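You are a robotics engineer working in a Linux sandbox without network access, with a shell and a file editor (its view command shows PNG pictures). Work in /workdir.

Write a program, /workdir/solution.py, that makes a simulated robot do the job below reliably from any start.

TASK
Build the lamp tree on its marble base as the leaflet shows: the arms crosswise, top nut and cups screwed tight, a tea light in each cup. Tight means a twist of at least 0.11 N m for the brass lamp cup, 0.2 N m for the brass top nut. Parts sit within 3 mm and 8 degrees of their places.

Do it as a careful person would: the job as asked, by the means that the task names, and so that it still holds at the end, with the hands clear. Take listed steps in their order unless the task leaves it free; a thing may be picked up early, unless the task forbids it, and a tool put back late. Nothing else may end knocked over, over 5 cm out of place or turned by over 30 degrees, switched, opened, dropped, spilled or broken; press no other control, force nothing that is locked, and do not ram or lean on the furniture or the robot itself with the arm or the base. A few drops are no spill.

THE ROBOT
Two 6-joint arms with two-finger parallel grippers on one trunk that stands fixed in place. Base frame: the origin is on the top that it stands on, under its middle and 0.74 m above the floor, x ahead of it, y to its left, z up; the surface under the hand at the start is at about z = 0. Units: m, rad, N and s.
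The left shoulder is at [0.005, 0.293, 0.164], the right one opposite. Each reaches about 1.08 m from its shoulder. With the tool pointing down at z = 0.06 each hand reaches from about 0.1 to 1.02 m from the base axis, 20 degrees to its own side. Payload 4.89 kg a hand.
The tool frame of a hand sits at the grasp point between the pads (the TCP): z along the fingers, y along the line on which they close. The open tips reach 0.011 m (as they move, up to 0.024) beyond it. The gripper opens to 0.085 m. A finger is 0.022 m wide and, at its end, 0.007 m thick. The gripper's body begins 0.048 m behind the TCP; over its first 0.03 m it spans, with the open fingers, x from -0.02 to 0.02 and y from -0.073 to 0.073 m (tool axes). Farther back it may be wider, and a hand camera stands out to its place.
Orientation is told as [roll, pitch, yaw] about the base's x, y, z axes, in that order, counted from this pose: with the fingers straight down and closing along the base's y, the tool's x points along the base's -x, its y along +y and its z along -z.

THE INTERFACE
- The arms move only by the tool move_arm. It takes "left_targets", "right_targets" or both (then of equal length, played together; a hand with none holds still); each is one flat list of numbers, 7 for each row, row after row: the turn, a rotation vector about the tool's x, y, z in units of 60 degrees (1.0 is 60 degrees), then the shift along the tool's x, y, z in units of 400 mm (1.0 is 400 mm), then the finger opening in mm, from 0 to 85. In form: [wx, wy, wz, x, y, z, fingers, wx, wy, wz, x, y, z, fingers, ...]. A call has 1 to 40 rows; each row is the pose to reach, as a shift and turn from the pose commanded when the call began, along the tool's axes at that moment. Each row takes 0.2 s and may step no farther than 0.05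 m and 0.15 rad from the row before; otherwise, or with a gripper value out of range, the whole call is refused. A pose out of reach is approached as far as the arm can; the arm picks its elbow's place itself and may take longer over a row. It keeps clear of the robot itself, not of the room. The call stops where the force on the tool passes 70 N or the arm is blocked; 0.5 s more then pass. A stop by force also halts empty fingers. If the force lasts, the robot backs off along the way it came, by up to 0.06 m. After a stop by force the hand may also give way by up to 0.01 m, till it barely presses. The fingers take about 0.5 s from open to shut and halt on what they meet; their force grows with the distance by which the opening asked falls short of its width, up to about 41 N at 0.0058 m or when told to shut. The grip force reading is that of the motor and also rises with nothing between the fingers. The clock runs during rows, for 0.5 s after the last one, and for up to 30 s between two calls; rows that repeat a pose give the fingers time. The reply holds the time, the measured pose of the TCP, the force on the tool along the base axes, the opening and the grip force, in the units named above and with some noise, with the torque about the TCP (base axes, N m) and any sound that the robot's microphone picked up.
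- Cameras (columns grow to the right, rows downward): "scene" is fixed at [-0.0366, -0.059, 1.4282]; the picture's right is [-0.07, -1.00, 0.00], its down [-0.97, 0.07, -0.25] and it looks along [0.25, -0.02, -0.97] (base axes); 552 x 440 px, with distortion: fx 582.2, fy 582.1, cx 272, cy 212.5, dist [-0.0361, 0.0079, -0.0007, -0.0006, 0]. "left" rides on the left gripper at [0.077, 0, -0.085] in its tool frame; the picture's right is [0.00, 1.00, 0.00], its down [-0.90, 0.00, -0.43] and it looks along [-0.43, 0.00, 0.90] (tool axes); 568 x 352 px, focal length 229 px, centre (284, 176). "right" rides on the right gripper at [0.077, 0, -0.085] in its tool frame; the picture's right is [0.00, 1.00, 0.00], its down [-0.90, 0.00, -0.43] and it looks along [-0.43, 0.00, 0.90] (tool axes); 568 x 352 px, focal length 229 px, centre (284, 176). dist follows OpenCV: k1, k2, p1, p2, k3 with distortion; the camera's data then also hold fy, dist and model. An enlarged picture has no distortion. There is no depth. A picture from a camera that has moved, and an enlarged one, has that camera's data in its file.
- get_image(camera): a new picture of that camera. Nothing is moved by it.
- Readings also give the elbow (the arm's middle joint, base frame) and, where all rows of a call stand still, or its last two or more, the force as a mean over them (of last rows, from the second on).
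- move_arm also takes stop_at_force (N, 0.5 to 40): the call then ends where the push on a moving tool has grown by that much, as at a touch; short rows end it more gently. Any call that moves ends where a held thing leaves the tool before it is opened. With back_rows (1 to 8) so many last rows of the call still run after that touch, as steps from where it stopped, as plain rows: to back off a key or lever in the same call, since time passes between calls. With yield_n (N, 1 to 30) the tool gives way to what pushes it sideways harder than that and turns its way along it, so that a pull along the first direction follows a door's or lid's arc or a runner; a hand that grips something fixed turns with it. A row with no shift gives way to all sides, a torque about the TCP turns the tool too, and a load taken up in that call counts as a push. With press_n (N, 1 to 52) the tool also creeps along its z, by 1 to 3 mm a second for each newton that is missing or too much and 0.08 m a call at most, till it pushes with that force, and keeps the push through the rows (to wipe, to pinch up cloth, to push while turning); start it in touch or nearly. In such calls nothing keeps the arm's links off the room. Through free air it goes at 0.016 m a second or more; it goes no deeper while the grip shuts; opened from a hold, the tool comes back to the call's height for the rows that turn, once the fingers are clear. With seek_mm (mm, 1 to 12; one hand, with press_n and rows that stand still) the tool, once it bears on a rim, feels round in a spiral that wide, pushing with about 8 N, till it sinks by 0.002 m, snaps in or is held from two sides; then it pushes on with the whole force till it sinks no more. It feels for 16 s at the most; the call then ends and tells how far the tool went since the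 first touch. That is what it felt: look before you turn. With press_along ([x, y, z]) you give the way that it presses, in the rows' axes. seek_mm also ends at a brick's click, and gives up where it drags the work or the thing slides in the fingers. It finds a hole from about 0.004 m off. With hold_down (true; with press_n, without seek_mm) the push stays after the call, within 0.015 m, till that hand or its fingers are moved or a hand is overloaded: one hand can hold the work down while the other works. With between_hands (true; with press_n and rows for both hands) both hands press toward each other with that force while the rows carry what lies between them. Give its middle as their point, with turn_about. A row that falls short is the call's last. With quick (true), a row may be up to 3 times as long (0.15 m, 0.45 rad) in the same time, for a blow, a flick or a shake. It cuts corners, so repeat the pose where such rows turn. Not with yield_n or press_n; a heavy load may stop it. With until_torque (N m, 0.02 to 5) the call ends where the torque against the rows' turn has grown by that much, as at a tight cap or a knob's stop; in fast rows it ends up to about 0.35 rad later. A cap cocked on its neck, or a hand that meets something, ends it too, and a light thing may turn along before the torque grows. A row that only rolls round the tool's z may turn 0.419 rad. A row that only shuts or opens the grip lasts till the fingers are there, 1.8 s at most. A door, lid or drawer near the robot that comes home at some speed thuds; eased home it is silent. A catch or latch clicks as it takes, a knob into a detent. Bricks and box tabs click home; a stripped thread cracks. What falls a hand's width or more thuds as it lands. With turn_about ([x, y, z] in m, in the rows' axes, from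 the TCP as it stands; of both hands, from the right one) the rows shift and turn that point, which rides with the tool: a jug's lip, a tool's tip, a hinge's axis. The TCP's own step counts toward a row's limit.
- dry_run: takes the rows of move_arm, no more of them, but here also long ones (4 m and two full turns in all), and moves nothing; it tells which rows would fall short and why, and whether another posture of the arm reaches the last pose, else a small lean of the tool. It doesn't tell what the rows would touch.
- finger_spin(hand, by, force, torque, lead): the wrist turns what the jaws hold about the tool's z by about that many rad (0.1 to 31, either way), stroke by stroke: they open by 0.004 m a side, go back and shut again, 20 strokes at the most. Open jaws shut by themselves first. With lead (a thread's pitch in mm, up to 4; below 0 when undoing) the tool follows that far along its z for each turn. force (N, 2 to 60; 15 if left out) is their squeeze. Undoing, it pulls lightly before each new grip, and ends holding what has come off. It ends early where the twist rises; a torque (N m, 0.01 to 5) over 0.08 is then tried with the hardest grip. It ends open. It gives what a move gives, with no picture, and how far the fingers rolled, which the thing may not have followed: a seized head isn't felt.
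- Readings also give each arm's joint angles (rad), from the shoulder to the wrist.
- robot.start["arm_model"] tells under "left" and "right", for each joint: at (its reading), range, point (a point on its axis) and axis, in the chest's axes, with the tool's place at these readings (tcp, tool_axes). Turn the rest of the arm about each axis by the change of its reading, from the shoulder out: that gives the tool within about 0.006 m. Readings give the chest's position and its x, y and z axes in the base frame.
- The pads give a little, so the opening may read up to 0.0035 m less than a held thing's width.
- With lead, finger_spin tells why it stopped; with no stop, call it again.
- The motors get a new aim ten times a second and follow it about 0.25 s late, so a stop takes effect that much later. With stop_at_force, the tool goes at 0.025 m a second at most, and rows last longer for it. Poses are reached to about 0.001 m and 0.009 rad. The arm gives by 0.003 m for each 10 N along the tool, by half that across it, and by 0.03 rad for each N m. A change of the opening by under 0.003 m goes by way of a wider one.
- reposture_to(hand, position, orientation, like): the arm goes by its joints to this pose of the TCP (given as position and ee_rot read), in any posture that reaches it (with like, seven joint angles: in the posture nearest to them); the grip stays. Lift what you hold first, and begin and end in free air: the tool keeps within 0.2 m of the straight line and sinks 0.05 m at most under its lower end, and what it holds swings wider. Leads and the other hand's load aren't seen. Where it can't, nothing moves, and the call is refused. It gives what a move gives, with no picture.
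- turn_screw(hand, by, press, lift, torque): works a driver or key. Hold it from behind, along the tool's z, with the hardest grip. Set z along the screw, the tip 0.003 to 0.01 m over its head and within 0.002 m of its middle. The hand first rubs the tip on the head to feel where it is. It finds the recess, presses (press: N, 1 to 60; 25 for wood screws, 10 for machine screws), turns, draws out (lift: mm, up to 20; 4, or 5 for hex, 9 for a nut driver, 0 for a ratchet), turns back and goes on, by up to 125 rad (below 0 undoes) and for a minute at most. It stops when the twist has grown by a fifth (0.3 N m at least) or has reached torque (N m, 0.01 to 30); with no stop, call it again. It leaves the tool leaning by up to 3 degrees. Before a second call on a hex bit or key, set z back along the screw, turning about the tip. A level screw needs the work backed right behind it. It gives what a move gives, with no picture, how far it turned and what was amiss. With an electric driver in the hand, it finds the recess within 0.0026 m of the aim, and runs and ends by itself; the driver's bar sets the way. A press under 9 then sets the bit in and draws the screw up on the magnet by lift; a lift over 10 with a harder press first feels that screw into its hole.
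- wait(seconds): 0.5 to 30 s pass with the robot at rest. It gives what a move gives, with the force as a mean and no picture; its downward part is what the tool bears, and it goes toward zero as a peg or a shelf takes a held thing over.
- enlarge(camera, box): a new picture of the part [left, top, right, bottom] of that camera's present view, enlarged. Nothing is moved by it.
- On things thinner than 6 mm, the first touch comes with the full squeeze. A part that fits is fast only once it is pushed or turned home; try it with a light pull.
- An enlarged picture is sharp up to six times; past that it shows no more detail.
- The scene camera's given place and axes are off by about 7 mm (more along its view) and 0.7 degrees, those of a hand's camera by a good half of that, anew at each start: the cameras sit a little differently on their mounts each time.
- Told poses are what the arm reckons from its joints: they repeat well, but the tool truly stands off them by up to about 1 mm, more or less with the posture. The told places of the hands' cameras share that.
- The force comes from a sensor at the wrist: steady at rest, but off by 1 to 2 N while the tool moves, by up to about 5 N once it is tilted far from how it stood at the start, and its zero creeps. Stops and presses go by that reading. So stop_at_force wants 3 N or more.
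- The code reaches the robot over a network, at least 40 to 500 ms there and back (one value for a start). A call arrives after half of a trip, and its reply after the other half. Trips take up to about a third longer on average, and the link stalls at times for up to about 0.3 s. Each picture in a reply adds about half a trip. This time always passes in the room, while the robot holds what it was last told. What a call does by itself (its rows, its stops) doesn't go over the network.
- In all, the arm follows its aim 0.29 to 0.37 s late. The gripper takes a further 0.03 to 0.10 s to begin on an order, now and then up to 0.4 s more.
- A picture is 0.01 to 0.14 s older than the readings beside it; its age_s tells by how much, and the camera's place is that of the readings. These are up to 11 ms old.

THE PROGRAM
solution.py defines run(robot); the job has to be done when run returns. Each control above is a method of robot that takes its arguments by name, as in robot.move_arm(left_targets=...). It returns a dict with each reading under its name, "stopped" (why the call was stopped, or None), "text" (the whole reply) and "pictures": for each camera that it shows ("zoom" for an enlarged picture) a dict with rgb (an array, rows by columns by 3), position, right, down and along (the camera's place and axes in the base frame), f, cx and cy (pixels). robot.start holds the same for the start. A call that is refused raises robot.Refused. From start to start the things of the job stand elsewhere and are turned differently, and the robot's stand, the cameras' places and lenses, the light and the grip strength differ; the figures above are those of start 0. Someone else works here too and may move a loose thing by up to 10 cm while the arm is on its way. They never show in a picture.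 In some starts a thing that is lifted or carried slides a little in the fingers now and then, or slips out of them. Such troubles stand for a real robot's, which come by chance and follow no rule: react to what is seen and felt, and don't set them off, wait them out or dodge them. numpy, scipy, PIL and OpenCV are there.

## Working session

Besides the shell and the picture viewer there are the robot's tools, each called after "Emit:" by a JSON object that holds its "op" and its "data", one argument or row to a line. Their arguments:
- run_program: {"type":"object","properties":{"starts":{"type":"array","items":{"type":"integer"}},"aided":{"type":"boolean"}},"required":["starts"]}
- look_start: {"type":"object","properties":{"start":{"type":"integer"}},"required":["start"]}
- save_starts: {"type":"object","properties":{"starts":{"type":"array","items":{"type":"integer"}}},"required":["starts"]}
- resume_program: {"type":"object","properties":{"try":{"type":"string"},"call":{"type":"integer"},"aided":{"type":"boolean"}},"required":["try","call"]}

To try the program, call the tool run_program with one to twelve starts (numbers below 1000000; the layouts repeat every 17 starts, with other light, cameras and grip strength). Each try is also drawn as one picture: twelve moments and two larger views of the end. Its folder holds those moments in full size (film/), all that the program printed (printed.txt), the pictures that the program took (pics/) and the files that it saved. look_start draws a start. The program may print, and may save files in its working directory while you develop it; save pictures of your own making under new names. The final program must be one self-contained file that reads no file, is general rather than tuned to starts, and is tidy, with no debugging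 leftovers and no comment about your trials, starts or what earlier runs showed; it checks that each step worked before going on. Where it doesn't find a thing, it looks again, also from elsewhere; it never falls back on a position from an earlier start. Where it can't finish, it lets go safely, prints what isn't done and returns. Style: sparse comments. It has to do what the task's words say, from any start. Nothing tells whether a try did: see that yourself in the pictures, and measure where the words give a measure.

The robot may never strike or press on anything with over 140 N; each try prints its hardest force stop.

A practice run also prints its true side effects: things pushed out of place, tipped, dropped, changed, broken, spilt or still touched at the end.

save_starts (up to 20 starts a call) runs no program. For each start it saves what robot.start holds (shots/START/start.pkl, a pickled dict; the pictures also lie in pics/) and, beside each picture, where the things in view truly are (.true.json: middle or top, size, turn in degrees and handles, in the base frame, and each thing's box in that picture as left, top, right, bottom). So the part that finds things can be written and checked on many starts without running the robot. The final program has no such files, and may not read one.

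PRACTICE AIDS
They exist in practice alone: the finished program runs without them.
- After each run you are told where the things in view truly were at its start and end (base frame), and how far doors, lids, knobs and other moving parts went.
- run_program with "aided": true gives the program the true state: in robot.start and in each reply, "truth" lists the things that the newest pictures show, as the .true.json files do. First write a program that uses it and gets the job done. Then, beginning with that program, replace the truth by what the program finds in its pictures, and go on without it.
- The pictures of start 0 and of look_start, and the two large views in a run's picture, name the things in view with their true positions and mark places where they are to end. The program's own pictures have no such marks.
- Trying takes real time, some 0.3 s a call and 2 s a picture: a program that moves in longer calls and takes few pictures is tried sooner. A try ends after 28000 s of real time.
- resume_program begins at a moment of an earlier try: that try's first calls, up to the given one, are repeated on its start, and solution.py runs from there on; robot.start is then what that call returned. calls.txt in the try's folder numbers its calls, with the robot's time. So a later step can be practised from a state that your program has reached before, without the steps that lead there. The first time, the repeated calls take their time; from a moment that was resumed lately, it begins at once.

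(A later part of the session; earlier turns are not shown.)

Emit:
{"op": "run_program", "data": {
  "starts": [0,1,2,4,7,12],
  "aided": true
}}

```text
start 0: the program ran to its end; ended at 1793 s after 1162 calls; force stops 0; side effects: none; picture: runs/022_start0/film.png
truly, at the start (base frame, m): marble lamp base middle [0.24, 0.041, 0.084], turned 9.0 degrees; red bead middle [0.455, -0.113, 0.02], turned -78.0 degrees; long lamp arm middle [0.466, 0.266, 0.012], turned -96.0 degrees; tea light middle [0.325, -0.443, 0.009], turned -79.0 degrees; tea light middle [0.291, -0.11, 0.009], turned -174.0 degrees; green bead middle [0.407, 0.076, 0.028], turned 136.0 degrees; short lamp arm middle [0.33, 0.224, 0.012], turned 8.0 degrees; tea light middle [0.531, -0.337, 0.009], turned 42.0 degrees; tea light middle [0.413, -0.194, 0.009], turned 24.0 degrees; brass lamp cup middle [0.408, -0.399, 0.012], turned 79.0 degrees; brass lamp cup middle [0.273, -0.2, 0.012], turned 55.0 degrees; brass lamp cup middle [0.297, -0.286, 0.012], turned 93.0 degrees; brass lamp cup middle [0.404, -0.026, 0.012], turned 145.0 degrees; brass top nut middle [0.493, 0.067, 0.023], turned -28.0 degrees; lamp tree leaflet middle [0.635, 0.0, 0.133], turned -90.0 degrees
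truly, at the end (base frame, m): marble lamp base middle [0.239, 0.04, 0.084], turned 9.0 degrees; red bead middle [0.239, 0.041, 0.052], turned -80.0 degrees; long lamp arm middle [0.239, 0.04, 0.083], turned -85.0 degrees; tea light middle [0.395, 0.075, 0.009], turned -109.0 degrees; tea light middle [0.308, 0.047, 0.178], turned -173.0 degrees; green bead middle [0.239, 0.041, 0.114], turned 132.0 degrees; short lamp arm middle [0.239, 0.04, 0.153], turned 5.0 degrees; tea light middle [0.23, 0.14, 0.109], turned 42.0 degrees; tea light middle [0.248, -0.059, 0.109], turned 24.0 degrees; brass lamp cup middle [0.171, 0.035, 0.168], turned 18.0 degrees; brass lamp cup middle [0.307, 0.046, 0.168], turned 64.0 degrees; brass lamp cup middle [0.23, 0.14, 0.099], turned -95.0 degrees; brass lamp cup middle [0.248, -0.059, 0.099], turned 144.0 degrees; brass top nut middle [0.239, 0.04, 0.18], turned -163.0 degrees
the fingers met something beside the short arm; trying again
the tea light jammed on its way down; trying again
the tea light jammed on its way down; trying again
The lamp tree is finished.
clock 1793.0

start 1: the program ran to its end; ended at 1872 s after 1060 calls; force stops 0; side effects: none; picture: runs/022_start1/film.png
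truly, at the start (base frame, m): marble lamp base middle [0.301, -0.02, 0.084], turned -96.0 degrees; red bead middle [0.139, 0.029, 0.02], turned -112.0 degrees; long lamp arm middle [0.453, 0.25, 0.012], turned -76.0 degrees; tea light middle [0.232, -0.402, 0.009], turned 67.0 degrees; tea light middle [0.445, -0.087, 0.009], turned -162.0 degrees; green bead middle [0.351, 0.141, 0.028], turned -21.0 degrees; short lamp arm middle [0.266, 0.233, 0.012], turned -110.0 degrees; tea light middle [0.457, -0.187, 0.009], turned 4.0 degrees; tea light middle [0.255, -0.308, 0.009], turned 85.0 degrees; brass lamp cup middle [0.337, -0.152, 0.012], turned -27.0 degrees; brass lamp cup middle [0.35, -0.228, 0.012], turned 75.0 degrees; brass lamp cup middle [0.099, -0.145, 0.012], turned -132.0 degrees; brass lamp cup middle [0.18, -0.188, 0.012], turned -25.0 degrees; brass top nut middle [0.228, 0.092, 0.023], turned 157.0 degrees; lamp tree leaflet middle [0.626, -0.002, 0.133], turned -89.0 degrees
truly, at the end (base frame, m): marble lamp base middle [0.301, -0.02, 0.084], turned -97.0 degrees; red bead middle [0.302, -0.021, 0.052], turned -115.0 degrees; long lamp arm middle [0.301, -0.02, 0.083], turned -101.0 degrees; tea light middle [0.367, -0.034, 0.178], turned 163.0 degrees; tea light middle [0.32, 0.078, 0.109], turned -154.0 degrees; green bead middle [0.301, -0.021, 0.114], turned -27.0 degrees; short lamp arm middle [0.301, -0.02, 0.153], turned 169.0 degrees; tea light middle [0.283, -0.119, 0.109], turned 4.0 degrees; tea light middle [0.234, -0.007, 0.178], turned -162.0 degrees; brass lamp cup middle [0.368, -0.033, 0.168], turned -36.0 degrees; brass lamp cup middle [0.283, -0.119, 0.099], turned 177.0 degrees; brass lamp cup middle [0.234, -0.007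, 0.168], turned -81.0 degrees; brass lamp cup middle [0.319, 0.078, 0.099], turned -12.0 degrees; brass top nut middle [0.301, -0.02, 0.18], turned 135.0 degrees
The lamp tree is finished.
clock 1871.8

start 2: the program ran to its end; ended at 2222 s after 1312 calls; force stops 0; side effects: none; picture: runs/022_start2/film.png
truly, at the start (base frame, m): marble lamp base middle [0.325, 0.099, 0.084], turned 84.0 degrees; red bead middle [0.226, 0.249, 0.02], turned -152.0 degrees; long lamp arm middle [0.484, 0.169, 0.012], turned 80.0 degrees; tea light middle [0.411, -0.132, 0.009], turned 49.0 degrees; tea light middle [0.206, -0.375, 0.009], turned -154.0 degrees; green bead middle [0.161, 0.115, 0.028], turned 15.0 degrees; short lamp arm middle [0.406, 0.379, 0.012], turned 6.0 degrees; tea light middle [0.463, -0.353, 0.009], turned 35.0 degrees; tea light middle [0.355, -0.012, 0.009], turned -17.0 degrees; brass lamp cup middle [0.251, -0.287, 0.012], turned -111.0 degrees; brass lamp cup middle [0.263, -0.033, 0.012], turned 146.0 degrees; brass lamp cup middle [0.314, -0.146, 0.012], turned 90.0 degrees; brass lamp cup middle [0.42, -0.215, 0.012], turned -95.0 degrees; brass top nut middle [0.306, 0.223, 0.023], turned 140.0 degrees; lamp tree leaflet middle [0.634, 0.001, 0.133], turned -90.0 degrees; painted pine box middle [0.423, 0.5, 0.013], turned -88.0 degrees
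truly, at the end (base frame, m): marble lamp base middle [0.324, 0.099, 0.084], turned 84.0 degrees; red bead middle [0.324, 0.099, 0.052], turned -155.0 degrees; long lamp arm middle [0.324, 0.099, 0.083], turned 80.0 degrees; tea light middle [0.307, 0.0, 0.109], turned 49.0 degrees; tea light middle [0.341, 0.198, 0.109], turned -54.0 degrees; green bead middle [0.324, 0.099, 0.114], turned 12.0 degrees; short lamp arm middle [0.324, 0.099, 0.153], turned -10.0 degrees; tea light middle [0.392, 0.087, 0.178], turned 38.0 degrees; tea light middle [0.471, 0.025, 0.009], turned -35.0 degrees; brass lamp cup middle [0.257, 0.111, 0.168], turned 139.0 degrees; brass lamp cup middle [0.307, 0.001, 0.099], turned 33.0 degrees; brass lamp cup middle [0.391, 0.087, 0.168], turned 55.0 degrees; brass lamp cup middle [0.341, 0.198, 0.099], turned 47.0 degrees; brass top nut middle [0.324, 0.099, 0.18], turned 23.0 degrees
the fingers met something beside the long arm; trying again
the fingers missed the cup; trying again
the tea light jammed on its way down; trying again
the tea light jammed on its way down; trying again
The lamp tree is finished.
clock 2222.2

start 4: the program ran to its end; ended at 2248 s after 1497 calls; force stops 0; side effects: none; picture: runs/022_start4/film.png
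truly, at the start (base frame, m): marble lamp base middle [0.183, -0.039, 0.084], turned 167.0 degrees; red bead middle [0.392, 0.095, 0.02], turned 93.0 degrees; long lamp arm middle [0.479, 0.16, 0.012], turned -87.0 degrees; tea light middle [0.316, -0.261, 0.009], turned -171.0 degrees; tea light middle [0.137, -0.247, 0.009], turned -142.0 degrees; green bead middle [0.244, 0.153, 0.028], turned -100.0 degrees; short lamp arm middle [0.363, 0.243, 0.012], turned -98.0 degrees; tea light middle [0.303, -0.096, 0.009], turned 42.0 degrees; tea light middle [0.415, -0.28, 0.009], turned 95.0 degrees; brass lamp cup middle [0.4, -0.06, 0.012], turned 95.0 degrees; brass lamp cup middle [0.598, -0.292, 0.012], turned 68.0 degrees; brass lamp cup middle [0.321, 0.025, 0.012], turned 86.0 degrees; brass lamp cup middle [0.348, -0.366, 0.012], turned 141.0 degrees; brass top nut middle [0.121, 0.16, 0.023], turned 27.0 degrees; lamp tree leaflet middle [0.635, 0.0, 0.133], turned -90.0 degrees
truly, at the end (base frame, m): marble lamp base middle [0.183, -0.039, 0.084], turned 167.0 degrees; red bead middle [0.182, -0.039, 0.052], turned 95.0 degrees; long lamp arm middle [0.183, -0.039, 0.083], turned -106.0 degrees; tea light middle [0.316, -0.261, 0.009], turned -171.0 degrees; tea light middle [0.137, -0.247, 0.009], turned -142.0 degrees; green bead middle [0.183, -0.039, 0.114], turned -103.0 degrees; short lamp arm middle [0.183, -0.039, 0.153], turned -17.0 degrees; tea light middle [0.303, -0.096, 0.009], turned 42.0 degrees; tea light middle [0.415, -0.28, 0.009], turned 95.0 degrees; brass lamp cup middle [0.211, 0.057, 0.099], turned 139.0 degrees; brass lamp cup middle [0.248, -0.059, 0.168], turned 57.0 degrees; brass lamp cup middle [0.155, -0.135, 0.099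], turned 32.0 degrees; brass lamp cup middle [0.395, -0.175, 0.012], turned 141.0 degrees; brass top nut middle [0.183, -0.039, 0.18], turned 113.0 degrees
the cup could not be picked up; trying again
the cup could not be picked up; trying again
the cup could not be picked up; trying again
the cup could not be picked up; trying again
the cup could not be picked up; trying again
the cup could not be picked up; trying again
Giving up: the cup could not be picked up. Not done: 1 x cup, 4 x tea light.
clock 2248.2

start 7: the program ran to its end; ended at 1803 s after 1161 calls; force stops 0; side effects: none; picture: runs/022_start7/film.png
truly, at the start (base frame, m): marble lamp base middle [0.256, -0.063, 0.084], turned 79.0 degrees; red bead middle [0.184, 0.127, 0.02], turned 4.0 degrees; long lamp arm middle [0.289, 0.311, 0.012], turned 10.0 degrees; tea light middle [0.271, -0.205, 0.009], turned -126.0 degrees; green bead middle [0.282, 0.132, 0.028], turned -100.0 degrees; short lamp arm middle [0.357, 0.143, 0.012], turned 93.0 degrees; tea light middle [0.396, -0.13, 0.009], turned -53.0 degrees; tea light middle [0.332, -0.282, 0.009], turned 81.0 degrees; brass lamp cup middle [0.479, -0.052, 0.012], turned -150.0 degrees; brass lamp cup middle [0.226, -0.307, 0.012], turned 44.0 degrees; brass lamp cup middle [0.373, -0.044, 0.012], turned -2.0 degrees; brass lamp cup middle [0.366, -0.47, 0.012], turned -24.0 degrees; brass top nut middle [0.487, 0.22, 0.023], turned 63.0 degrees; lamp tree leaflet middle [0.635, -0.05, 0.133], turned -90.0 degrees
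truly, at the end (base frame, m): marble lamp base middle [0.256, -0.063, 0.084], turned 79.0 degrees; red bead middle [0.256, -0.062, 0.052], turned 25.0 degrees; long lamp arm middle [0.256, -0.063, 0.083], turned 75.0 degrees; tea light middle [0.19, -0.044, 0.178], turned 135.0 degrees; tea light middle [0.321, -0.081, 0.178], turned -131.0 degrees; green bead middle [0.256, -0.063, 0.114], turned -101.0 degrees; short lamp arm middle [0.256, -0.063, 0.153], turned 165.0 degrees; tea light middle [0.231, -0.16, 0.109], turned -59.0 degrees; tea light middle [0.281, 0.034, 0.109], turned 81.0 degrees; brass lamp cup middle [0.23, -0.16, 0.099], turned -62.0 degrees; brass lamp cup middle [0.281, 0.034, 0.099], turned -61.0 degrees; brass lamp cup middle [0.321, -0.081, 0.168], turned -5.0 degrees; brass lamp cup middle [0.19, -0.045, 0.168], turned -113.0 degrees; brass top nut middle [0.256, -0.063, 0.18], turned -52.0 degrees
The lamp tree is finished.
clock 1802.8

start 12: the program ran to its end; ended at 2382 s after 1361 calls; force stops 0; side effects: none; picture: runs/022_start12/film.png
truly, at the start (base frame, m): marble lamp base middle [0.295, -0.286, 0.084], turned -94.0 degrees; red bead middle [0.176, -0.338, 0.02], turned -116.0 degrees; long lamp arm middle [0.534, -0.032, 0.012], turned 4.0 degrees; tea light middle [0.313, -0.424, 0.009], turned -112.0 degrees; tea light middle [0.321, -0.682, 0.009], turned -107.0 degrees; green bead middle [0.463, -0.219, 0.028], turned -161.0 degrees; short lamp arm middle [0.334, -0.114, 0.012], turned 70.0 degrees; tea light middle [0.474, -0.361, 0.009], turned -90.0 degrees; tea light middle [0.338, -0.605, 0.009], turned -11.0 degrees; brass lamp cup middle [0.152, -0.636, 0.012], turned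 -99.0 degrees; brass lamp cup middle [0.175, -0.717, 0.012], turned -23.0 degrees; brass lamp cup middle [0.24, -0.496, 0.012], turned -48.0 degrees; brass lamp cup middle [0.362, -0.535, 0.012], turned -65.0 degrees; brass top nut middle [0.254, -0.095, 0.023], turned 28.0 degrees; lamp tree leaflet middle [0.635, -0.3, 0.133], turned -90.0 degrees; painted pine box middle [0.423, 0.2, 0.013], turned -88.0 degrees
truly, at the end (base frame, m): marble lamp base middle [0.294, -0.287, 0.084], turned -94.0 degrees; red bead middle [0.294, -0.287, 0.052], turned -132.0 degrees; long lamp arm middle [0.294, -0.287, 0.083], turned 82.0 degrees; tea light middle [0.362, -0.297, 0.178], turned -105.0 degrees; tea light middle [0.307, -0.188, 0.109], turned -70.0 degrees; green bead middle [0.294, -0.287, 0.114], turned -165.0 degrees; short lamp arm middle [0.294, -0.287, 0.153], turned 172.0 degrees; tea light middle [0.281, -0.386, 0.109], turned -98.0 degrees; tea light middle [0.227, -0.276, 0.178], turned 1.0 degrees; brass lamp cup middle [0.307, -0.188, 0.099], turned 95.0 degrees; brass lamp cup middle [0.281, -0.386, 0.099], turned -8.0 degrees; brass lamp cup middle [0.227, -0.278, 0.168], turned -93.0 degrees; brass lamp cup middle [0.361, -0.296, 0.168], turned -148.0 degrees; brass top nut middle [0.294, -0.287, 0.18], turned 7.0 degrees
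truly, parts that move: painted swivel lid turns from 0 (shut) to 135 (open) degrees: 130 at the start, 130 to 130 on the way, 130 at the end
the tea light jammed on its way down; trying again
the tea light jammed on its way down; trying again
The lamp tree is finished.
clock 2381.9
```

```bash
cd /workdir; for s in 0 2 12; do echo "=== $s"; grep -n "TROUBLE" runs/022_start$s/trace.txt | cut -c1-200; done; n=$(grep -n "TROUBLE the tea light" runs/022_start0/trace.txt | head -1 | cut -d: -f1); sed -n "$((n-32)),$((n))p" runs/022_start0/trace.txt | cut -c1-230
```

```text
=== 0
192:[ 309.2 c217 p56] TROUBLE the fingers met something beside the short arm ['step', 'mount', 'fetch', 'g', 'pick', 'reach_down'] [('left', array([0.3298, 0.4797, 0.5508, 0.003 , 0.002 ]), 0.0851), (
672:[1712.3 c1099 p144] TROUBLE the tea light jammed on its way down ['step', 'mount', 'g', 'put'] [('left', array([ 0.3296,  0.4799,  0.5506,  0.003 , -0.002 ]), 0.0471), ('right', array([ 0.306 ,  0
716:[1751.4 c1133 p150] TROUBLE the tea light jammed on its way down ['step', 'mount', 'g', 'put'] [('left', array([ 0.3297,  0.4797,  0.5506,  0.003 , -0.002 ]), 0.0564), ('right', array([ 0.3065,  0
=== 2
105:[ 186.1 c117 p36] TROUBLE the fingers met something beside the long arm ['step', 'mount', 'fetch', 'g', 'pick', 'reach_down'] [('left', array([0.4764, 0.1229, 0.0372, 1.3887, 0.154 ]), 0.0467), ('
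455:[1404.8 c811 p101] TROUBLE the fingers missed the cup ['step', 'mount', 'fetch', 'g', 'pick'] [('left', array([ 0.2511, -0.287 ,  0.0705,  0.393 , -0.005 ]), 0.0), ('right', array([ 0.3295, -0.318
765:[2133.4 c1251 p161] TROUBLE the tea light jammed on its way down ['step', 'mount', 'g', 'put'] [('left', array([ 0.3907,  0.0863,  0.2101, -1.707 , -0.005 ]), 0.0376), ('right', array([ 0.3306, -0
811:[2179.4 c1286 p167] TROUBLE the tea light jammed on its way down ['step', 'mount', 'g', 'put'] [('left', array([ 0.3928,  0.0865,  0.21  , -1.7   ,  0.003 ]), 0.0376), ('right', array([ 0.3306, -0
=== 12
834:[2226.2 c1256 p174] TROUBLE the tea light jammed on its way down ['step', 'mount', 'g', 'put'] [('left', array([ 0.33  ,  0.4786,  0.5537, -0.003 ,  0.002 ]), 0.0471), ('right', array([ 0.3616, -0
876:[2271.0 c1290 p179] TROUBLE the tea light jammed on its way down ['step', 'mount', 'g', 'put'] [('left', array([ 0.33  ,  0.4786,  0.5537, -0.003 ,  0.002 ]), 0.0564), ('right', array([ 0.3607, -0
[1677.5 c1070 p139]   fit basex13 pics[139] sup 0.24 at [0.2392 0.0408 0.    ] moved [0.7 0.1 0. ] err [0.2 0.8 0.1] tilt 0/0.0 dyaw -1.5 0.3s
[1677.5 c1070 p139]   fit basex13 pics[139] sup 0.47 at [0.2389 0.0404 0.    ] moved [ 0.4 -0.4  0. ] err [-0.1  0.4  0.1] tilt 0/0.0 dyaw -4.3 0.3s
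[1677.5 c1070 p139]   fit basex13 pics[139] sup 0.21 at [0.2391 0.0438 0.    ] moved [0.5 3.1 0. ] err [0.1 3.8 0.1] tilt 0/0.0 dyaw -2.1 0.3s
[1677.5 c1070 p139] search  [0.2389 0.0404 0.    ]
[1677.5 c1072 p141]   fit basex13 pics[141] sup 0.33 at [0.2391 0.0407 0.    ] moved [ 0.6 -0.1  0. ] err [0.1 0.7 0.1] tilt 0/0.0 dyaw -2.7 0.3s
[1677.5 c1072 p141]   fit basex13 pics[141] sup 0.23 at [ 0.2387  0.0404 -0.    ] moved [ 0.1 -0.3 -0. ] err [-0.3  0.4  0.1] tilt 0/0.0 dyaw -1.2 0.2s
[1677.5 c1072 p141]   fit basex13 pics[141] sup 0.33 at [ 0.2393  0.0405 -0.    ] moved [ 0.7 -0.2 -0. ] err [0.3 0.5 0.1] tilt 0/0.0 dyaw -2.7 0.2s
[1677.5 c1072 p141]   fit basex13 pics[141] sup 0.31 at [0.2392 0.0408 0.    ] moved [0.7 0.1 0. ] err [0.2 0.8 0.1] tilt 0/0.0 dyaw -0.5 0.2s
[1677.5 c1072 p141]   fit basex13 pics[140] sup 0.47 at [0.2392 0.0406 0.    ] moved [ 0.1 -0.   0. ] err [0.2 0.6 0.1] tilt 0/0.0 dyaw -3.9 0.2s
[1687.3 c1078 p143]   fit cupx1 pics[142, 143] sup 0.69 at [0.3071 0.0458 0.1566] moved [ 0.2 -0.1 -0.4] err [0.1 0.8 0.1] tilt 0/0.0 0.3s
[1687.3 c1078 p143]   -> aim [np.float64(0.012), np.float64(-0.0), np.float64(0.0)]
[1689.2 c1079 p143] inspect right
[1690.3 c1081 p144]   fit tea lightx1 pics[144] sup 0.97 at [0.307  0.0458 0.2076] moved [ 0.1  0.1 -0.5] err [ 0.1  0.8 -0.4] tilt 0/0.2 0.1s
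[1690.3 c1081 p144]   fit tea lightx1 pics[144] sup 0.97 at [0.3071 0.0458 0.2075] moved [ 0.3  0.1 -0.6] err [ 0.1  0.8 -0.6] tilt 0/0.1 0.1s
[1690.3 c1081 p144]   fit tea lightx1 pics[144] sup 0.97 at [0.3072 0.0458 0.2075] moved [ 0.3  0.1 -0.6] err [ 0.2  0.8 -0.6] tilt 0/0.1 0.1s
[1690.3 c1081 p144]   fit tea lightx1 pics[144] sup 0.97 at [0.3071 0.0457 0.2076] moved [ 0.2  0.  -0.5] err [ 0.1  0.7 -0.5] tilt 0/0.2 0.1s
[1690.3 c1081 p144]   -> inspect True
[1696.5 c1086 p144] lower right 0.17 0.01
[1696.5 c1087 p144]    wt [0.3074, 0.0459, 0.2204] [-0.004, 0.002, 0.011] F [0.6, 0.2, 17.5] T [0.01, 0.0, 0.01] w 0.0373 41.0
[1697.7 c1088 p144]    mv right 20 {'stop_at_force': 4} [0.3067, 0.046, 0.2208] [-0.007, 0.004, 0.011] F [0.2, -0.2, 4.2] T [-0.02, -0.03, -0.01] w 0.0373 40.5 | stopped in row 3 (right hand): the force on the tool changed by as m
[1699.0 c1089 p144]    wt [0.3058, 0.0451, 0.2211] [-0.007, 0.004, 0.011] F [0.0, 0.2, 1.1] T [-0.01, -0.04, 0.01] w 0.0373 41.5
[1700.2 c1090 p144]    mv right 1 {} [0.3058, 0.0451, 0.2211] [-0.007, 0.004, 0.011] F [-0.1, 0.1, 1.1] T [0.01, -0.01, 0.01] w 0.0373 41.1 | None | 
[1701.2 c1091 p144]    mv right 20 {'stop_at_force': 5} [0.3059, 0.0452, 0.221] [-0.007, 0.004, 0.011] F [-0.1, 0.3, 1.2] T [0.0, -0.04, -0.01] w 0.0373 41.2 | stopped in row 4 (right hand): the force on the tool changed by as muc
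[1702.6 c1092 p144]    wt [0.3058, 0.0452, 0.2211] [-0.007, 0.004, 0.011] F [-0.1, 0.4, 1.2] T [-0.03, -0.02, 0.0] w 0.0373 40.5
[1703.7 c1093 p144]    mv right 1 {} [0.3058, 0.0452, 0.2211] [-0.007, 0.004, 0.011] F [-0.1, 0.4, 1.2] T [-0.02, 0.0, 0.0] w 0.0373 40.9 | None | 
[1704.7 c1094 p144]    mv right 20 {'stop_at_force': 6} [0.3059, 0.0454, 0.221] [-0.007, 0.004, 0.011] F [0.3, 0.3, 2.1] T [0.01, 0.0, -0.01] w 0.0373 40.8 | stopped in row 5 (right hand): the force on the tool changed by as much 
[1706.3 c1095 p144]    wt [0.3059, 0.0453, 0.221] [-0.007, 0.004, 0.011] F [-0.1, 0.3, 1.4] T [-0.02, -0.01, -0.01] w 0.0373 41.0
[1707.5 c1096 p144]    mv right 1 {} [0.3059, 0.0453, 0.221] [-0.007, 0.004, 0.011] F [0.0, 0.3, 1.5] T [-0.01, -0.01, 0.0] w 0.0373 40.4 | None | 
[1708.5 c1097 p144]    mv right 20 {'stop_at_force': 7} [0.306, 0.0455, 0.221] [-0.007, 0.004, 0.011] F [-0.1, 0.3, 1.7] T [0.01, -0.04, -0.01] w 0.0373 40.4 | stopped in row 5 (right hand): the force on the tool changed by as muc
[1710.2 c1098 p144]    wt [0.306, 0.0455, 0.221] [-0.007, 0.004, 0.011] F [-0.1, 0.4, 1.6] T [-0.03, -0.02, 0.0] w 0.0373 40.8
[1711.3 c1099 p144]    mv right 1 {} [0.306, 0.0455, 0.221] [-0.007, 0.004, 0.011] F [-0.2, 0.3, 1.6] T [-0.03, -0.03, 0.0] w 0.0373 41.2 | None | 
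[1712.3 c1099 p144]   -> lower 0.017
[1712.3 c1099 p144] TROUBLE the tea light jammed on its way down ['step', 'mount', 'g', 'put'] [('left', array([ 0.3296,  0.4799,  0.5506,  0.003 , -0.002 ]), 0.0471), ('right', array([ 0.306 ,  0.0455,  0.221 ,  0.011 , -0.004 ])
```

```bash
cd /workdir && grep -h "tighten\|cleared" runs/022_start{0,1,2,7}/trace.txt | cut -c1-330 | head -60
```

```text
[ 627.5 c395 p73]   tighten top nut True grip 41.4 F [-0.7 -1.   1.4] [0.15, 0.19, 0.23, 0.34, 0.44, 0.42, 0.36, 0.3, 0.18, 0.29, 0.41, 0.41, 0.38, 0.3, 0.22, 0.39, 0.49]
[ 791.2 c494 p81]   tighten cup True grip 39.6 F [-1.1 -4.2  1.4] [0.17, 0.19, 0.2, 0.2, 0.21, 0.42]
[ 972.5 c605 p89]   tighten cup True grip 40.4 F [ 4.1 -0.9  0.6] [0.17, 0.17, 0.19, 0.19, 0.19, 0.19, 0.58]
[1170.3 c734 p97]   tighten cup True grip 40.5 F [-0.7 -4.3 -0.1] [0.18, 0.2, 0.19, 0.19, 0.46]
[1420.9 c897 p109]   tighten cup True grip 40.9 F [0.6 2.7 0.9] [0.18, 0.19, 0.2, 0.2, 0.19, 0.57]
[ 665.4 c379 p70]   tighten top nut True grip 38.8 F [0.3 0.3 0.1] [0.15, 0.19, 0.21, 0.24, 0.38, 0.4, 0.43, 0.42, 0.35, 0.31, 0.18, 0.27, 0.38, 0.42, 0.38, 0.3, 0.19, 0.35, 0.46, 0.46]
[ 835.3 c464 p78]   tighten cup True grip 38.5 F [-3.5  1.6  0.1] [0.15, 0.14, 0.16, 0.19, 0.18, 0.17, 0.57]
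[1022.6 c559 p86]   tighten cup True grip 38.9 F [ 3.6 -2.6 -0.7] [0.16, 0.18, 0.19, 0.19, 0.2, 0.19, 0.49]
[1256.3 c697 p97]   tighten cup True grip 38.7 F [-2.7  6.3 -0.9] [0.13, 0.14, 0.16, 0.16, 0.2, 0.19, 0.19, 0.19, 0.63]
[1529.8 c856 p110]   tighten cup True grip 38.5 F [-0.4 -3.1 -0.3] [0.17, 0.19, 0.19, 0.19, 0.19, 0.73]
[ 804.2 c465 p73]   tighten top nut False grip 24.9 F [-0.4  0.   0.3] [0.05, 0.1, 0.14, 0.15, 0.21, 0.24, 0.19, 0.19, 0.14, 0.08, 0.19, 0.28, 0.21, 0.17, 0.14, 0.08, 0.14, 0.27, 0.19, 0.17, 0.13, 0.09, 0.21, 0.27, 0.21, 0.16, 0.13, 0.08, 0.19, 0.21, 0.2, 0.13, 0.04, 0.19, 0.26, 0.22, 0.17, 0.15, 0.04, 0.12, 0.27, 0.21, 0.2, 0.1
[ 814.9 c472 p73]   tighten top nut True grip 25.1 F [-0.2 -0.6  0. ] [0.16, 0.31, 0.25]
[ 987.0 c567 p81]   tighten cup True grip 23.4 F [-1.4 -0.6  0.4] [0.13, 0.15, 0.15, 0.17, 0.18, 0.18, 0.2, 0.18, 0.2, 0.11, 0.3]
[1179.3 c675 p89]   tighten cup True grip 24.5 F [ 1.3 -0.9 -0.3] [0.17, 0.19, 0.21, 0.19, 0.2, 0.36]
[1367.0 c786 p98]   tighten cup True grip 24.2 F [-0.5 -2.2 -0.5] [0.2, 0.22, 0.29]
[1641.3 c953 p111]   tighten cup True grip 24.7 F [-2.   3.3  1.2] [0.14, 0.16, 0.16, 0.18, 0.18, 0.2, 0.19, 0.47]
[ 625.9 c400 p68]   tighten top nut True grip 33.1 F [0.2 0.8 0.2] [0.14, 0.15, 0.05, 0.15, 0.21, 0.24, 0.26, 0.24, 0.21, 0.15, 0.07, 0.2, 0.33, 0.26, 0.22, 0.16, 0.14, 0.28, 0.29, 0.28, 0.21, 0.16, 0.1, 0.24, 0.32, 0.24, 0.15, 0.06, 0.21, 0.33, 0.28, 0.25, 0.18, 0.07, 0.16, 0.27, 0.28, 0.22, 0.16, 0.13, 0.28, 0.33, 0.28]
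[ 793.1 c500 p76]   tighten cup True grip 30.6 F [-1.4  3.5  0.2] [0.17, 0.19, 0.18, 0.2, 0.17, 0.26, 0.24, 0.15, 0.16, 0.29, 0.43]
[1006.7 c631 p88]   tighten cup True grip 32.4 F [1.9 0.2 0.3] [0.17, 0.19, 0.36]
[1235.6 c780 p100]   tighten cup True grip 32.3 F [-0.8 -1.4  0.4] [0.2, 0.2, 0.19, 0.19, 0.46]
[1476.1 c935 p112]   tighten cup True grip 30.8 F [ 0.1  1.7 -0.3] [0.2, 0.21, 0.25, 0.22, 0.13, 0.3]
```

```bash
cd /workdir && sed -n 181,192p runs/022_start0/trace.txt | cut -c1-330; echo; sed -n 96,105p runs/022_start2/trace.txt | cut -c1-330; echo; sed -n 447,455p runs/022_start2/trace.txt | cut -c1-330; grep -n -A8 "^ *80[2-9]\b" runs/022_start2/calls.txt | head -12 | cut -c1-250
```

```text
[ 287.9 c203 p54]   -> install green bead@[0.2399 0.0408 0.087 ]
[ 287.9 c203 p54] install short arm@[0.2397 0.0405 0.142 ]
[ 287.9 c203 p54] search  None
[ 287.9 c203 p54] search  [ 0.2397  0.0405 -0.    ]
[ 287.9 c203 p54] pick right short arm@[0.3293 0.2234 0.    ] hold0.0
[ 299.7 c211 p56]   fit short armx1 pics[56] sup 0.84 at [ 0.3296  0.2236 -0.0002] moved [ 0.3  0.2 -0.2] err [-0.4 -0.4 -0.7] tilt 0/0.0 dyaw -0.5 0.1s
[ 299.7 c211 p56]     match short arm 0.90
[ 299.7 c211 p56]   fit short armx1 pics[56] sup 0.79 at [ 0.3296  0.2236 -0.    ] moved [-0.1 -0.  -0. ] err [-0.4 -0.4 -0.5] tilt 0/0.0 dyaw -0.5 0.1s
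[ 299.7 c211 p56]     match short arm 0.88
[ 299.7 c211 p56]   forget short arm [ 0.3296  0.2236 -0.    ] err [-0.4 -0.4 -0.5] tilt 0/0.0 dyaw -0.5
[ 305.5 c217 p56]    mv right 16 {'stop_at_force': 5} [0.3301, 0.2244, 0.0363] [-0.005, -0.002, -3.014] F [-0.4, -0.2, 1.0] T [0.03, -0.08, 0.01] w 0.0467 0.3 | stopped in row 16 (right hand): the force on the tool changed by as much as was asked; the commanded pose now lies on the row's line, as far along as the tool got | stop
[ 309.2 c217 p56] TROUBLE the fingers met something beside the short arm ['step', 'mount', 'fetch', 'g', 'pick', 'reach_down'] [('left', array([0.3298, 0.4797, 0.5508, 0.003 , 0.002 ]), 0.0851), ('right', array([ 0.3301,  0.2244,  0.0363, -3.014 ,  0.002 ]), 0.0467)]

[ 161.9 c105 p34] search  None
[ 161.9 c105 p34] search  [ 0.3246  0.0991 -0.    ]
[ 161.9 c105 p34] pick left long arm@[0.486  0.1688 0.    ] hold0.15
[ 179.1 c114 p36]   fit long armx1 pics[36] sup 0.75 at [0.4848 0.1685 0.0003] moved [-1.2 -0.3  0.3] err [ 0.8 -0.5 -0.1] tilt 0/0.0 dyaw -0.4 0.2s
[ 179.1 c114 p36]     match long arm 0.86
[ 179.1 c114 p36]   fit long armx1 pics[36] sup 0.77 at [0.4848 0.1686 0.    ] moved [-0.  -0.2  0. ] err [ 0.8 -0.4 -0.4] tilt 0/0.0 dyaw -0.4 0.1s
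[ 179.1 c114 p36]     match long arm 0.87
[ 179.1 c114 p36]   forget long arm [0.4848 0.1686 0.    ] err [ 0.8 -0.4 -0.4] tilt 0/0.0 dyaw -0.4
[ 182.2 c117 p36]    mv left 16 {'stop_at_force': 5} [0.4764, 0.1229, 0.0372] [-0.002, -0.154, 1.389] F [-0.4, 0.3, 1.1] T [-0.08, 0.02, 0.0] w 0.0467 0.2 | stopped in row 16 (left hand): the force on the tool changed by as much as was asked; the commanded pose now lies on the row's line, as far along as the tool got | stopped i
[ 186.1 c117 p36] TROUBLE the fingers met something beside the long arm ['step', 'mount', 'fetch', 'g', 'pick', 'reach_down'] [('left', array([0.4764, 0.1229, 0.0372, 1.3887, 0.154 ]), 0.0467), ('right', array([ 0.3314, -0.32  ,  0.5497,  0.005 , -0.007 ]), 0.0851)]

[1371.2 c790 p99] search  [ 0.3138 -0.1455 -0.    ]
[1371.2 c790 p99] search  [0.3228 0.0993 0.    ]
[1371.2 c790 p99] pick left cup@[ 0.2513 -0.2863  0.    ] hold0.0
[1391.0 c801 p101]   fit cupx1 pics[101] sup 0.88 at [ 0.2508 -0.2872 -0.0001] moved [-0.5 -0.9 -0.1] err [-0.2 -0.2 -0.6] tilt 0/0.0 0.1s
[1391.0 c801 p101]     match cup 0.89
[1391.0 c801 p101]   fit cupx1 pics[101] sup 0.86 at [ 0.2507 -0.2872 -0.    ] moved [ 0. -0. -0.] err [-0.3 -0.2 -0.5] tilt 0/0.0 0.1s
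[1391.0 c801 p101]     match cup 0.89
[1391.0 c801 p101]   forget cup [ 0.2507 -0.2872 -0.    ] err [-0.3 -0.2 -0.5] tilt 0/0.0
[1404.8 c811 p101] TROUBLE the fingers missed the cup ['step', 'mount', 'fetch', 'g', 'pick'] [('left', array([ 0.2511, -0.287 ,  0.0705,  0.393 , -0.005 ]), 0.0), ('right', array([ 0.3295, -0.3187,  0.551 ,  0.002 ,  0.002 ]), 0.0543)]
802:802 1392.8 s move_arm
803:803 1394.0 s wait
804:804 1396.2 s move_arm
805:805 1397.4 s wait
806:806 1398.5 s move_arm
807:807 1399.8 s wait
808:808 1400.9 s move_arm
809:809 1402.1 s wait
810-810 1403.3 s move_arm
811-811 1404.8 s move_arm
812-812 1406.1 s move_arm
813-813 1414.9 s move_arm
```

```bash
cd /workdir && n=$(grep -n "TROUBLE" runs/022_start4/trace.txt | head -1 | cut -d: -f1); sed -n "$((n-22)),$((n))p" runs/022_start4/trace.txt | cut -c1-200; grep -n "bring_nearer\|free_spot\|set_down" runs/022_start4/trace.txt | cut -c1-170 | sed -n 1,14p
```

```text
[1606.3 c1025 p116]   fit basex9 pics[116] sup 0.50 at [ 0.1846 -0.041  -0.    ] moved [-0.5 -2.4 -0. ] err [ 1.6 -2.   0.1] tilt 0/0.0 dyaw -2.3 0.2s
[1606.3 c1025 p116]   fit basex9 pics[116] sup 0.23 at [ 0.1838 -0.0396 -0.    ] moved [-1.4 -1.  -0. ] err [ 0.8 -0.6  0.1] tilt 0/0.0 dyaw 4.2 0.2s
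[1606.3 c1025 p116]   fit basex9 pics[116] sup 0.43 at [ 0.185  -0.0399 -0.    ] moved [-0.2 -1.3 -0. ] err [ 2.  -0.9  0.1] tilt 0/0.0 dyaw -2.2 0.2s
[1606.3 c1025 p116]   fit basex9 pics[116] sup 0.22 at [ 0.1837 -0.0399  0.    ] moved [-1.4 -1.3  0. ] err [ 0.7 -0.9  0.1] tilt 0/0.0 dyaw 6.0 0.2s
[1606.3 c1025 p116] pick left cup@[ 0.395 -0.175  0.   ] hold0.0
[1612.9 c1030 p118]   fit basex9 pics[118] sup 0.13 at [ 0.5746 -0.1419 -0.    ] moved [-1.2  6.2 -0. ] err [ 391.6 -102.9    0.1] tilt 0/0.0 dyaw 8.1 0.2s
[1612.9 c1030 p118]   fit basex9 pics[118] sup 0.16 at [ 0.5897 -0.1471  0.    ] moved [14.   1.1  0. ] err [ 406.7 -108.1    0.1] tilt 0/0.0 dyaw 8.1 0.1s
[1612.9 c1030 p118]   fit basex9 pics[118] sup 0.13 at [ 0.573 -0.144  0.   ] moved [-2.8  4.1  0. ] err [ 390.  -105.     0.1] tilt 0/0.0 dyaw 12.4 0.1s
[1612.9 c1030 p118]   fit basex9 pics[118] sup 0.17 at [ 0.5876 -0.1466  0.    ] moved [11.8  1.5  0. ] err [ 404.6 -107.6    0.1] tilt 0/0.0 dyaw 9.4 0.2s
[1612.9 c1030 p118]   -> pick False
[1612.9 c1030 p118] search  [ 0.3484 -0.3656 -0.    ]
[1612.9 c1030 p118] search  [ 0.1846 -0.041  -0.    ]
[1619.6 c1035 p120]   fit basex9 pics[120] sup 0.47 at [ 0.1843 -0.0406  0.    ] moved [-1.  -2.4  0. ] err [ 1.3 -1.6  0.1] tilt 0/0.0 dyaw -2.3 0.2s
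[1619.6 c1035 p120]   fit basex9 pics[120] sup 0.26 at [ 0.1835 -0.0393 -0.    ] moved [-1.9 -1.  -0. ] err [ 0.5 -0.3  0.1] tilt 0/0.0 dyaw 2.0 0.2s
[1619.6 c1035 p120]   fit basex9 pics[120] sup 0.42 at [ 0.1848 -0.0395 -0.    ] moved [-0.6 -1.2 -0. ] err [ 1.8 -0.5  0.1] tilt 0/0.0 dyaw -2.1 0.2s
[1619.6 c1035 p120]   fit basex9 pics[120] sup 0.17 at [ 0.186  -0.0403 -0.    ] moved [ 0.6 -2.  -0. ] err [ 3.  -1.3  0.1] tilt 0/0.0 dyaw 4.7 0.2s
[1619.6 c1035 p120] pick left cup@[ 0.395 -0.175  0.   ] hold0.0
[1625.0 c1039 p122]   fit basex9 pics[122] sup 0.14 at [ 0.5744 -0.1423 -0.    ] moved [-4.3  5.9 -0. ] err [ 391.4 -103.3    0.1] tilt 0/0.0 dyaw 4.1 0.3s
[1625.0 c1039 p122]   fit basex9 pics[122] sup 0.19 at [ 0.5925 -0.1496  0.    ] moved [13.8 -1.4  0. ] err [ 409.5 -110.6    0.1] tilt 0/0.0 dyaw 5.2 0.2s
[1625.0 c1039 p122]   fit basex9 pics[122] sup 0.14 at [ 0.5803 -0.1513  0.    ] moved [ 1.6 -3.2  0. ] err [ 397.3 -112.3    0.1] tilt 0/0.0 dyaw 6.0 0.2s
[1625.0 c1039 p122]   fit basex9 pics[122] sup 0.19 at [ 0.5918 -0.1479  0.    ] moved [13.1  0.2  0. ] err [ 408.8 -108.9    0.1] tilt 0/0.0 dyaw 6.2 0.2s
[1625.0 c1039 p122]   -> pick False
[1625.0 c1039 p122] TROUBLE the cup could not be picked up ['step', 'mount', 'fetch'] [('left', array([ 0.3948, -0.1745,  0.2653,  0.002 , -0.    ]), 0.0616), ('right', array([ 0.3303, -0.3201,  0.550
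432:[1486.1 c947 p92] bring_nearer ['cup@[ 0.3521 -0.3642  0.    ]'] ['left']
433:[1486.1 c947 p92] free_spot right hold-0.3 ['left']
434:[1486.1 c947 p92]   -> free_spot [array([ 0.345, -0.   ,  0.   ]), np.float64(0.916)]
442:[1510.9 c961 p94] set_down right ['left']
443:[1510.9 c961 p94] free_spot right hold-0.3 ['left']
444:[1510.9 c961 p94]   -> free_spot [array([ 0.395, -0.175,  0.   ]), np.float64(0.654)]
445:[1519.5 c966 p95] free_spot right hold-0.3 ['left']
446:[1519.5 c966 p95]   -> free_spot [array([ 0.395, -0.175,  0.   ]), np.float64(0.654)]
457:[1538.5 c977 p96]   -> set_down None
458:[1538.5 c977 p96]   -> bring_nearer True
```

```bash
cd /workdir && sed -n 193,225p runs/022_start0/trace.txt | grep -i "short" | cut -c1-200; sed -n 106,135p runs/022_start2/trace.txt | grep -i "long" | cut -c1-200; sed -n 456,490p runs/022_start2/trace.txt | grep -v " T after" | cut -c1-160 | head -12; grep -h "stopped in row" runs/022*/trace.txt | grep "'stop_at_force': 5}" | grep "mv [a-z]* 1[0-9] " | cut -c1-160; grep -h "after" runs/022_start0/trace.txt | head -3; grep -il "crack\|thud" runs/022*/trace.txt
```

```text
[ 320.4 c220 p57]    T after short lamp arm [0.277, 0.251, 0.012] tilt 0 yaw 8.0
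[ 332.7 c225 p59]   fit short armx1 pics[59] sup 0.88 at [0.2768 0.2512 0.0004] moved [-0.3  1.4  0.4] err [-0.2  0.2 -0. ] tilt 0/0.0 dyaw -0.5 0.2s
[ 332.7 c225 p59]     match short arm 0.93
[ 332.7 c225 p59] pick right short arm@[0.2768 0.2512 0.    ] hold0.0
[ 350.3 c234 p61]   fit short armx1 pics[61] sup 0.85 at [ 0.2771  0.2509 -0.0003] moved [ 0.2 -0.3 -0.3] err [ 0.1 -0.1 -0.8] tilt 0/0.0 dyaw -0.5 0.1s
[ 350.3 c234 p61]     match short arm 0.91
[ 350.3 c234 p61]   fit short armx1 pics[61] sup 0.81 at [0.2771 0.2508 0.    ] moved [-0.2 -0.   0. ] err [ 0.1 -0.2 -0.4] tilt 0/0.0 dyaw -0.5 0.1s
[ 350.3 c234 p61]     match short arm 0.89
[ 350.3 c234 p61]   forget short arm [0.2771 0.2508 0.    ] err [ 0.1 -0.2 -0.4] tilt 0/0.0 dyaw -0.5
[ 363.2 c242 p61] put right short arm@[0.2397 0.0405 0.142 ]
[ 363.2 c242 p61] aim right short arm@[0.2397 0.0405 0.142 ]
[ 378.0 c255 p65]   fit short armx1 pics[65] sup 0.64 at [0.2394 0.0404 0.1945] moved [-0.3 -0.3 -1.1] err [-0.5  0.4 -1. ] tilt 0/0.7 dyaw -0.2 0.1s
[ 197.6 c120 p37]    T after long lamp arm [0.459, 0.24, 0.012] tilt 0 yaw 80.0
[ 226.6 c133 p41]   fit long armx1 pics[41] sup 0.87 at [0.4588 0.2405 0.0001] moved [-1.1 -1.1  0.1] err [-0.2  0.5 -0.4] tilt 0/0.0 dyaw -0.6 0.2s
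[ 226.6 c133 p41]     match long arm 0.92
[ 226.6 c133 p41] pick left long arm@[0.4588 0.2405 0.    ] hold0.15
[ 235.8 c140 p43]   fit long armx1 pics[43] sup 0.76 at [0.4594 0.2403 0.0002] moved [ 0.6 -0.3  0.2] err [ 0.4  0.3 -0.3] tilt 0/0.0 dyaw -0.6 0.2s
[ 235.8 c140 p43]     match long arm 0.86
[ 235.8 c140 p43]   fit long armx1 pics[43] sup 0.77 at [0.4594 0.2402 0.    ] moved [0.  0.1 0. ] err [ 0.4  0.2 -0.4] tilt 0/0.0 dyaw -0.6 0.1s
[ 235.8 c140 p43]     match long arm 0.86
[ 235.8 c140 p43]   forget long arm [0.4594 0.2402 0.    ] err [ 0.4  0.2 -0.4] tilt 0/0.0 dyaw -0.6
[ 247.8 c146 p43] put left long arm@[0.3246 0.0991 0.072 ]
[ 247.8 c146 p43] aim left long arm@[0.3246 0.0991 0.072 ]
[1416.2 c815 p102] search  [ 0.2507 -0.2872 -0.    ]
[1423.9 c820 p104]   fit cupx1 pics[104] sup 0.83 at [ 0.2509 -0.2866  0.0001] moved [ 0.1 -0.6  0.1] err [-0.1  0.4 -0.4] tilt 0/0.0 0.1s
[1423.9 c820 p104]     match cup 0.88
[1423.9 c820 p104] search  [0.3228 0.0993 0.    ]
[1423.9 c820 p104] pick left cup@[ 0.2509 -0.2866  0.    ] hold0.0
[1437.4 c829 p106]   fit cupx1 pics[106] sup 0.86 at [ 0.2508 -0.2873 -0.    ] moved [-0.1 -0.7 -0. ] err [-0.2 -0.3 -0.5] tilt 0/0.0 0.1s
[1437.4 c829 p106]     match cup 0.88
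[1437.4 c829 p106]   fit cupx1 pics[106] sup 0.87 at [ 0.2508 -0.2873  0.    ] moved [-0.  0.  0.] err [-0.2 -0.3 -0.5] tilt 0/0.0 0.1s
[1437.4 c829 p106]     match cup 0.88
[1437.4 c829 p106]   forget cup [ 0.2508 -0.2873  0.    ] err [-0.2 -0.3 -0.5] tilt 0/0.0
[1449.4 c835 p106]   -> pick True
[1449.4 c835 p106] put left cup@[0.2574 0.1112 0.157 ]
[ 305.5 c217 p56]    mv right 16 {'stop_at_force': 5} [0.3301, 0.2244, 0.0363] [-0.005, -0.002, -3.014] F [-0.4, -0.2, 1.0] T [0.03, -0.08, 0.01] w 0.0467 0.3 |
[ 497.4 c281 p69]    mv right 13 {'stop_at_force': 5} [0.2919, -0.3325, 0.0999] [-0.001, -0.138, 1.499] F [-0.5, -0.5, 0.9] T [0.05, -0.06, 0.02] w 0.03 31.8 | 
[ 182.2 c117 p36]    mv left 16 {'stop_at_force': 5} [0.4764, 0.1229, 0.0372] [-0.002, -0.154, 1.389] F [-0.4, 0.3, 1.1] T [-0.08, 0.02, 0.0] w 0.0467 0.2 | sto
[2120.8 c1243 p161]    mv left 10 {'stop_at_force': 5} [0.3905, 0.0862, 0.2099] [0.0, 0.007, -1.707] F [1.0, -0.7, 1.8] T [0.12, 0.04, 0.01] w 0.0376 24.0 | sto
[ 237.7 c151 p45]    mv right 13 {'stop_at_force': 5} [0.1936, 0.0063, 0.0996] [0.0, -0.152, -1.798] F [-1.2, -0.2, 1.1] T [-0.07, -0.1, 0.0] w 0.0301 32.5 | st
[ 301.8 c202 p53]    mv right 10 {'stop_at_force': 5} [0.2629, -0.0624, 0.122] [0.005, 0.698, 0.127] F [-2.9, 1.0, 1.3] T [-0.07, -0.3, 0.11] w 0.0352 32.6 | st
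[ 320.4 c220 p57]    T after marble lamp base [0.24, 0.041, 0.084] tilt 0 yaw 9.0
[ 320.4 c220 p57]    T after red bead [0.24, 0.041, 0.052] tilt 0 yaw -78.0
[ 320.4 c220 p57]    T after long lamp arm [0.24, 0.041, 0.084] tilt 0 yaw -81.0
```

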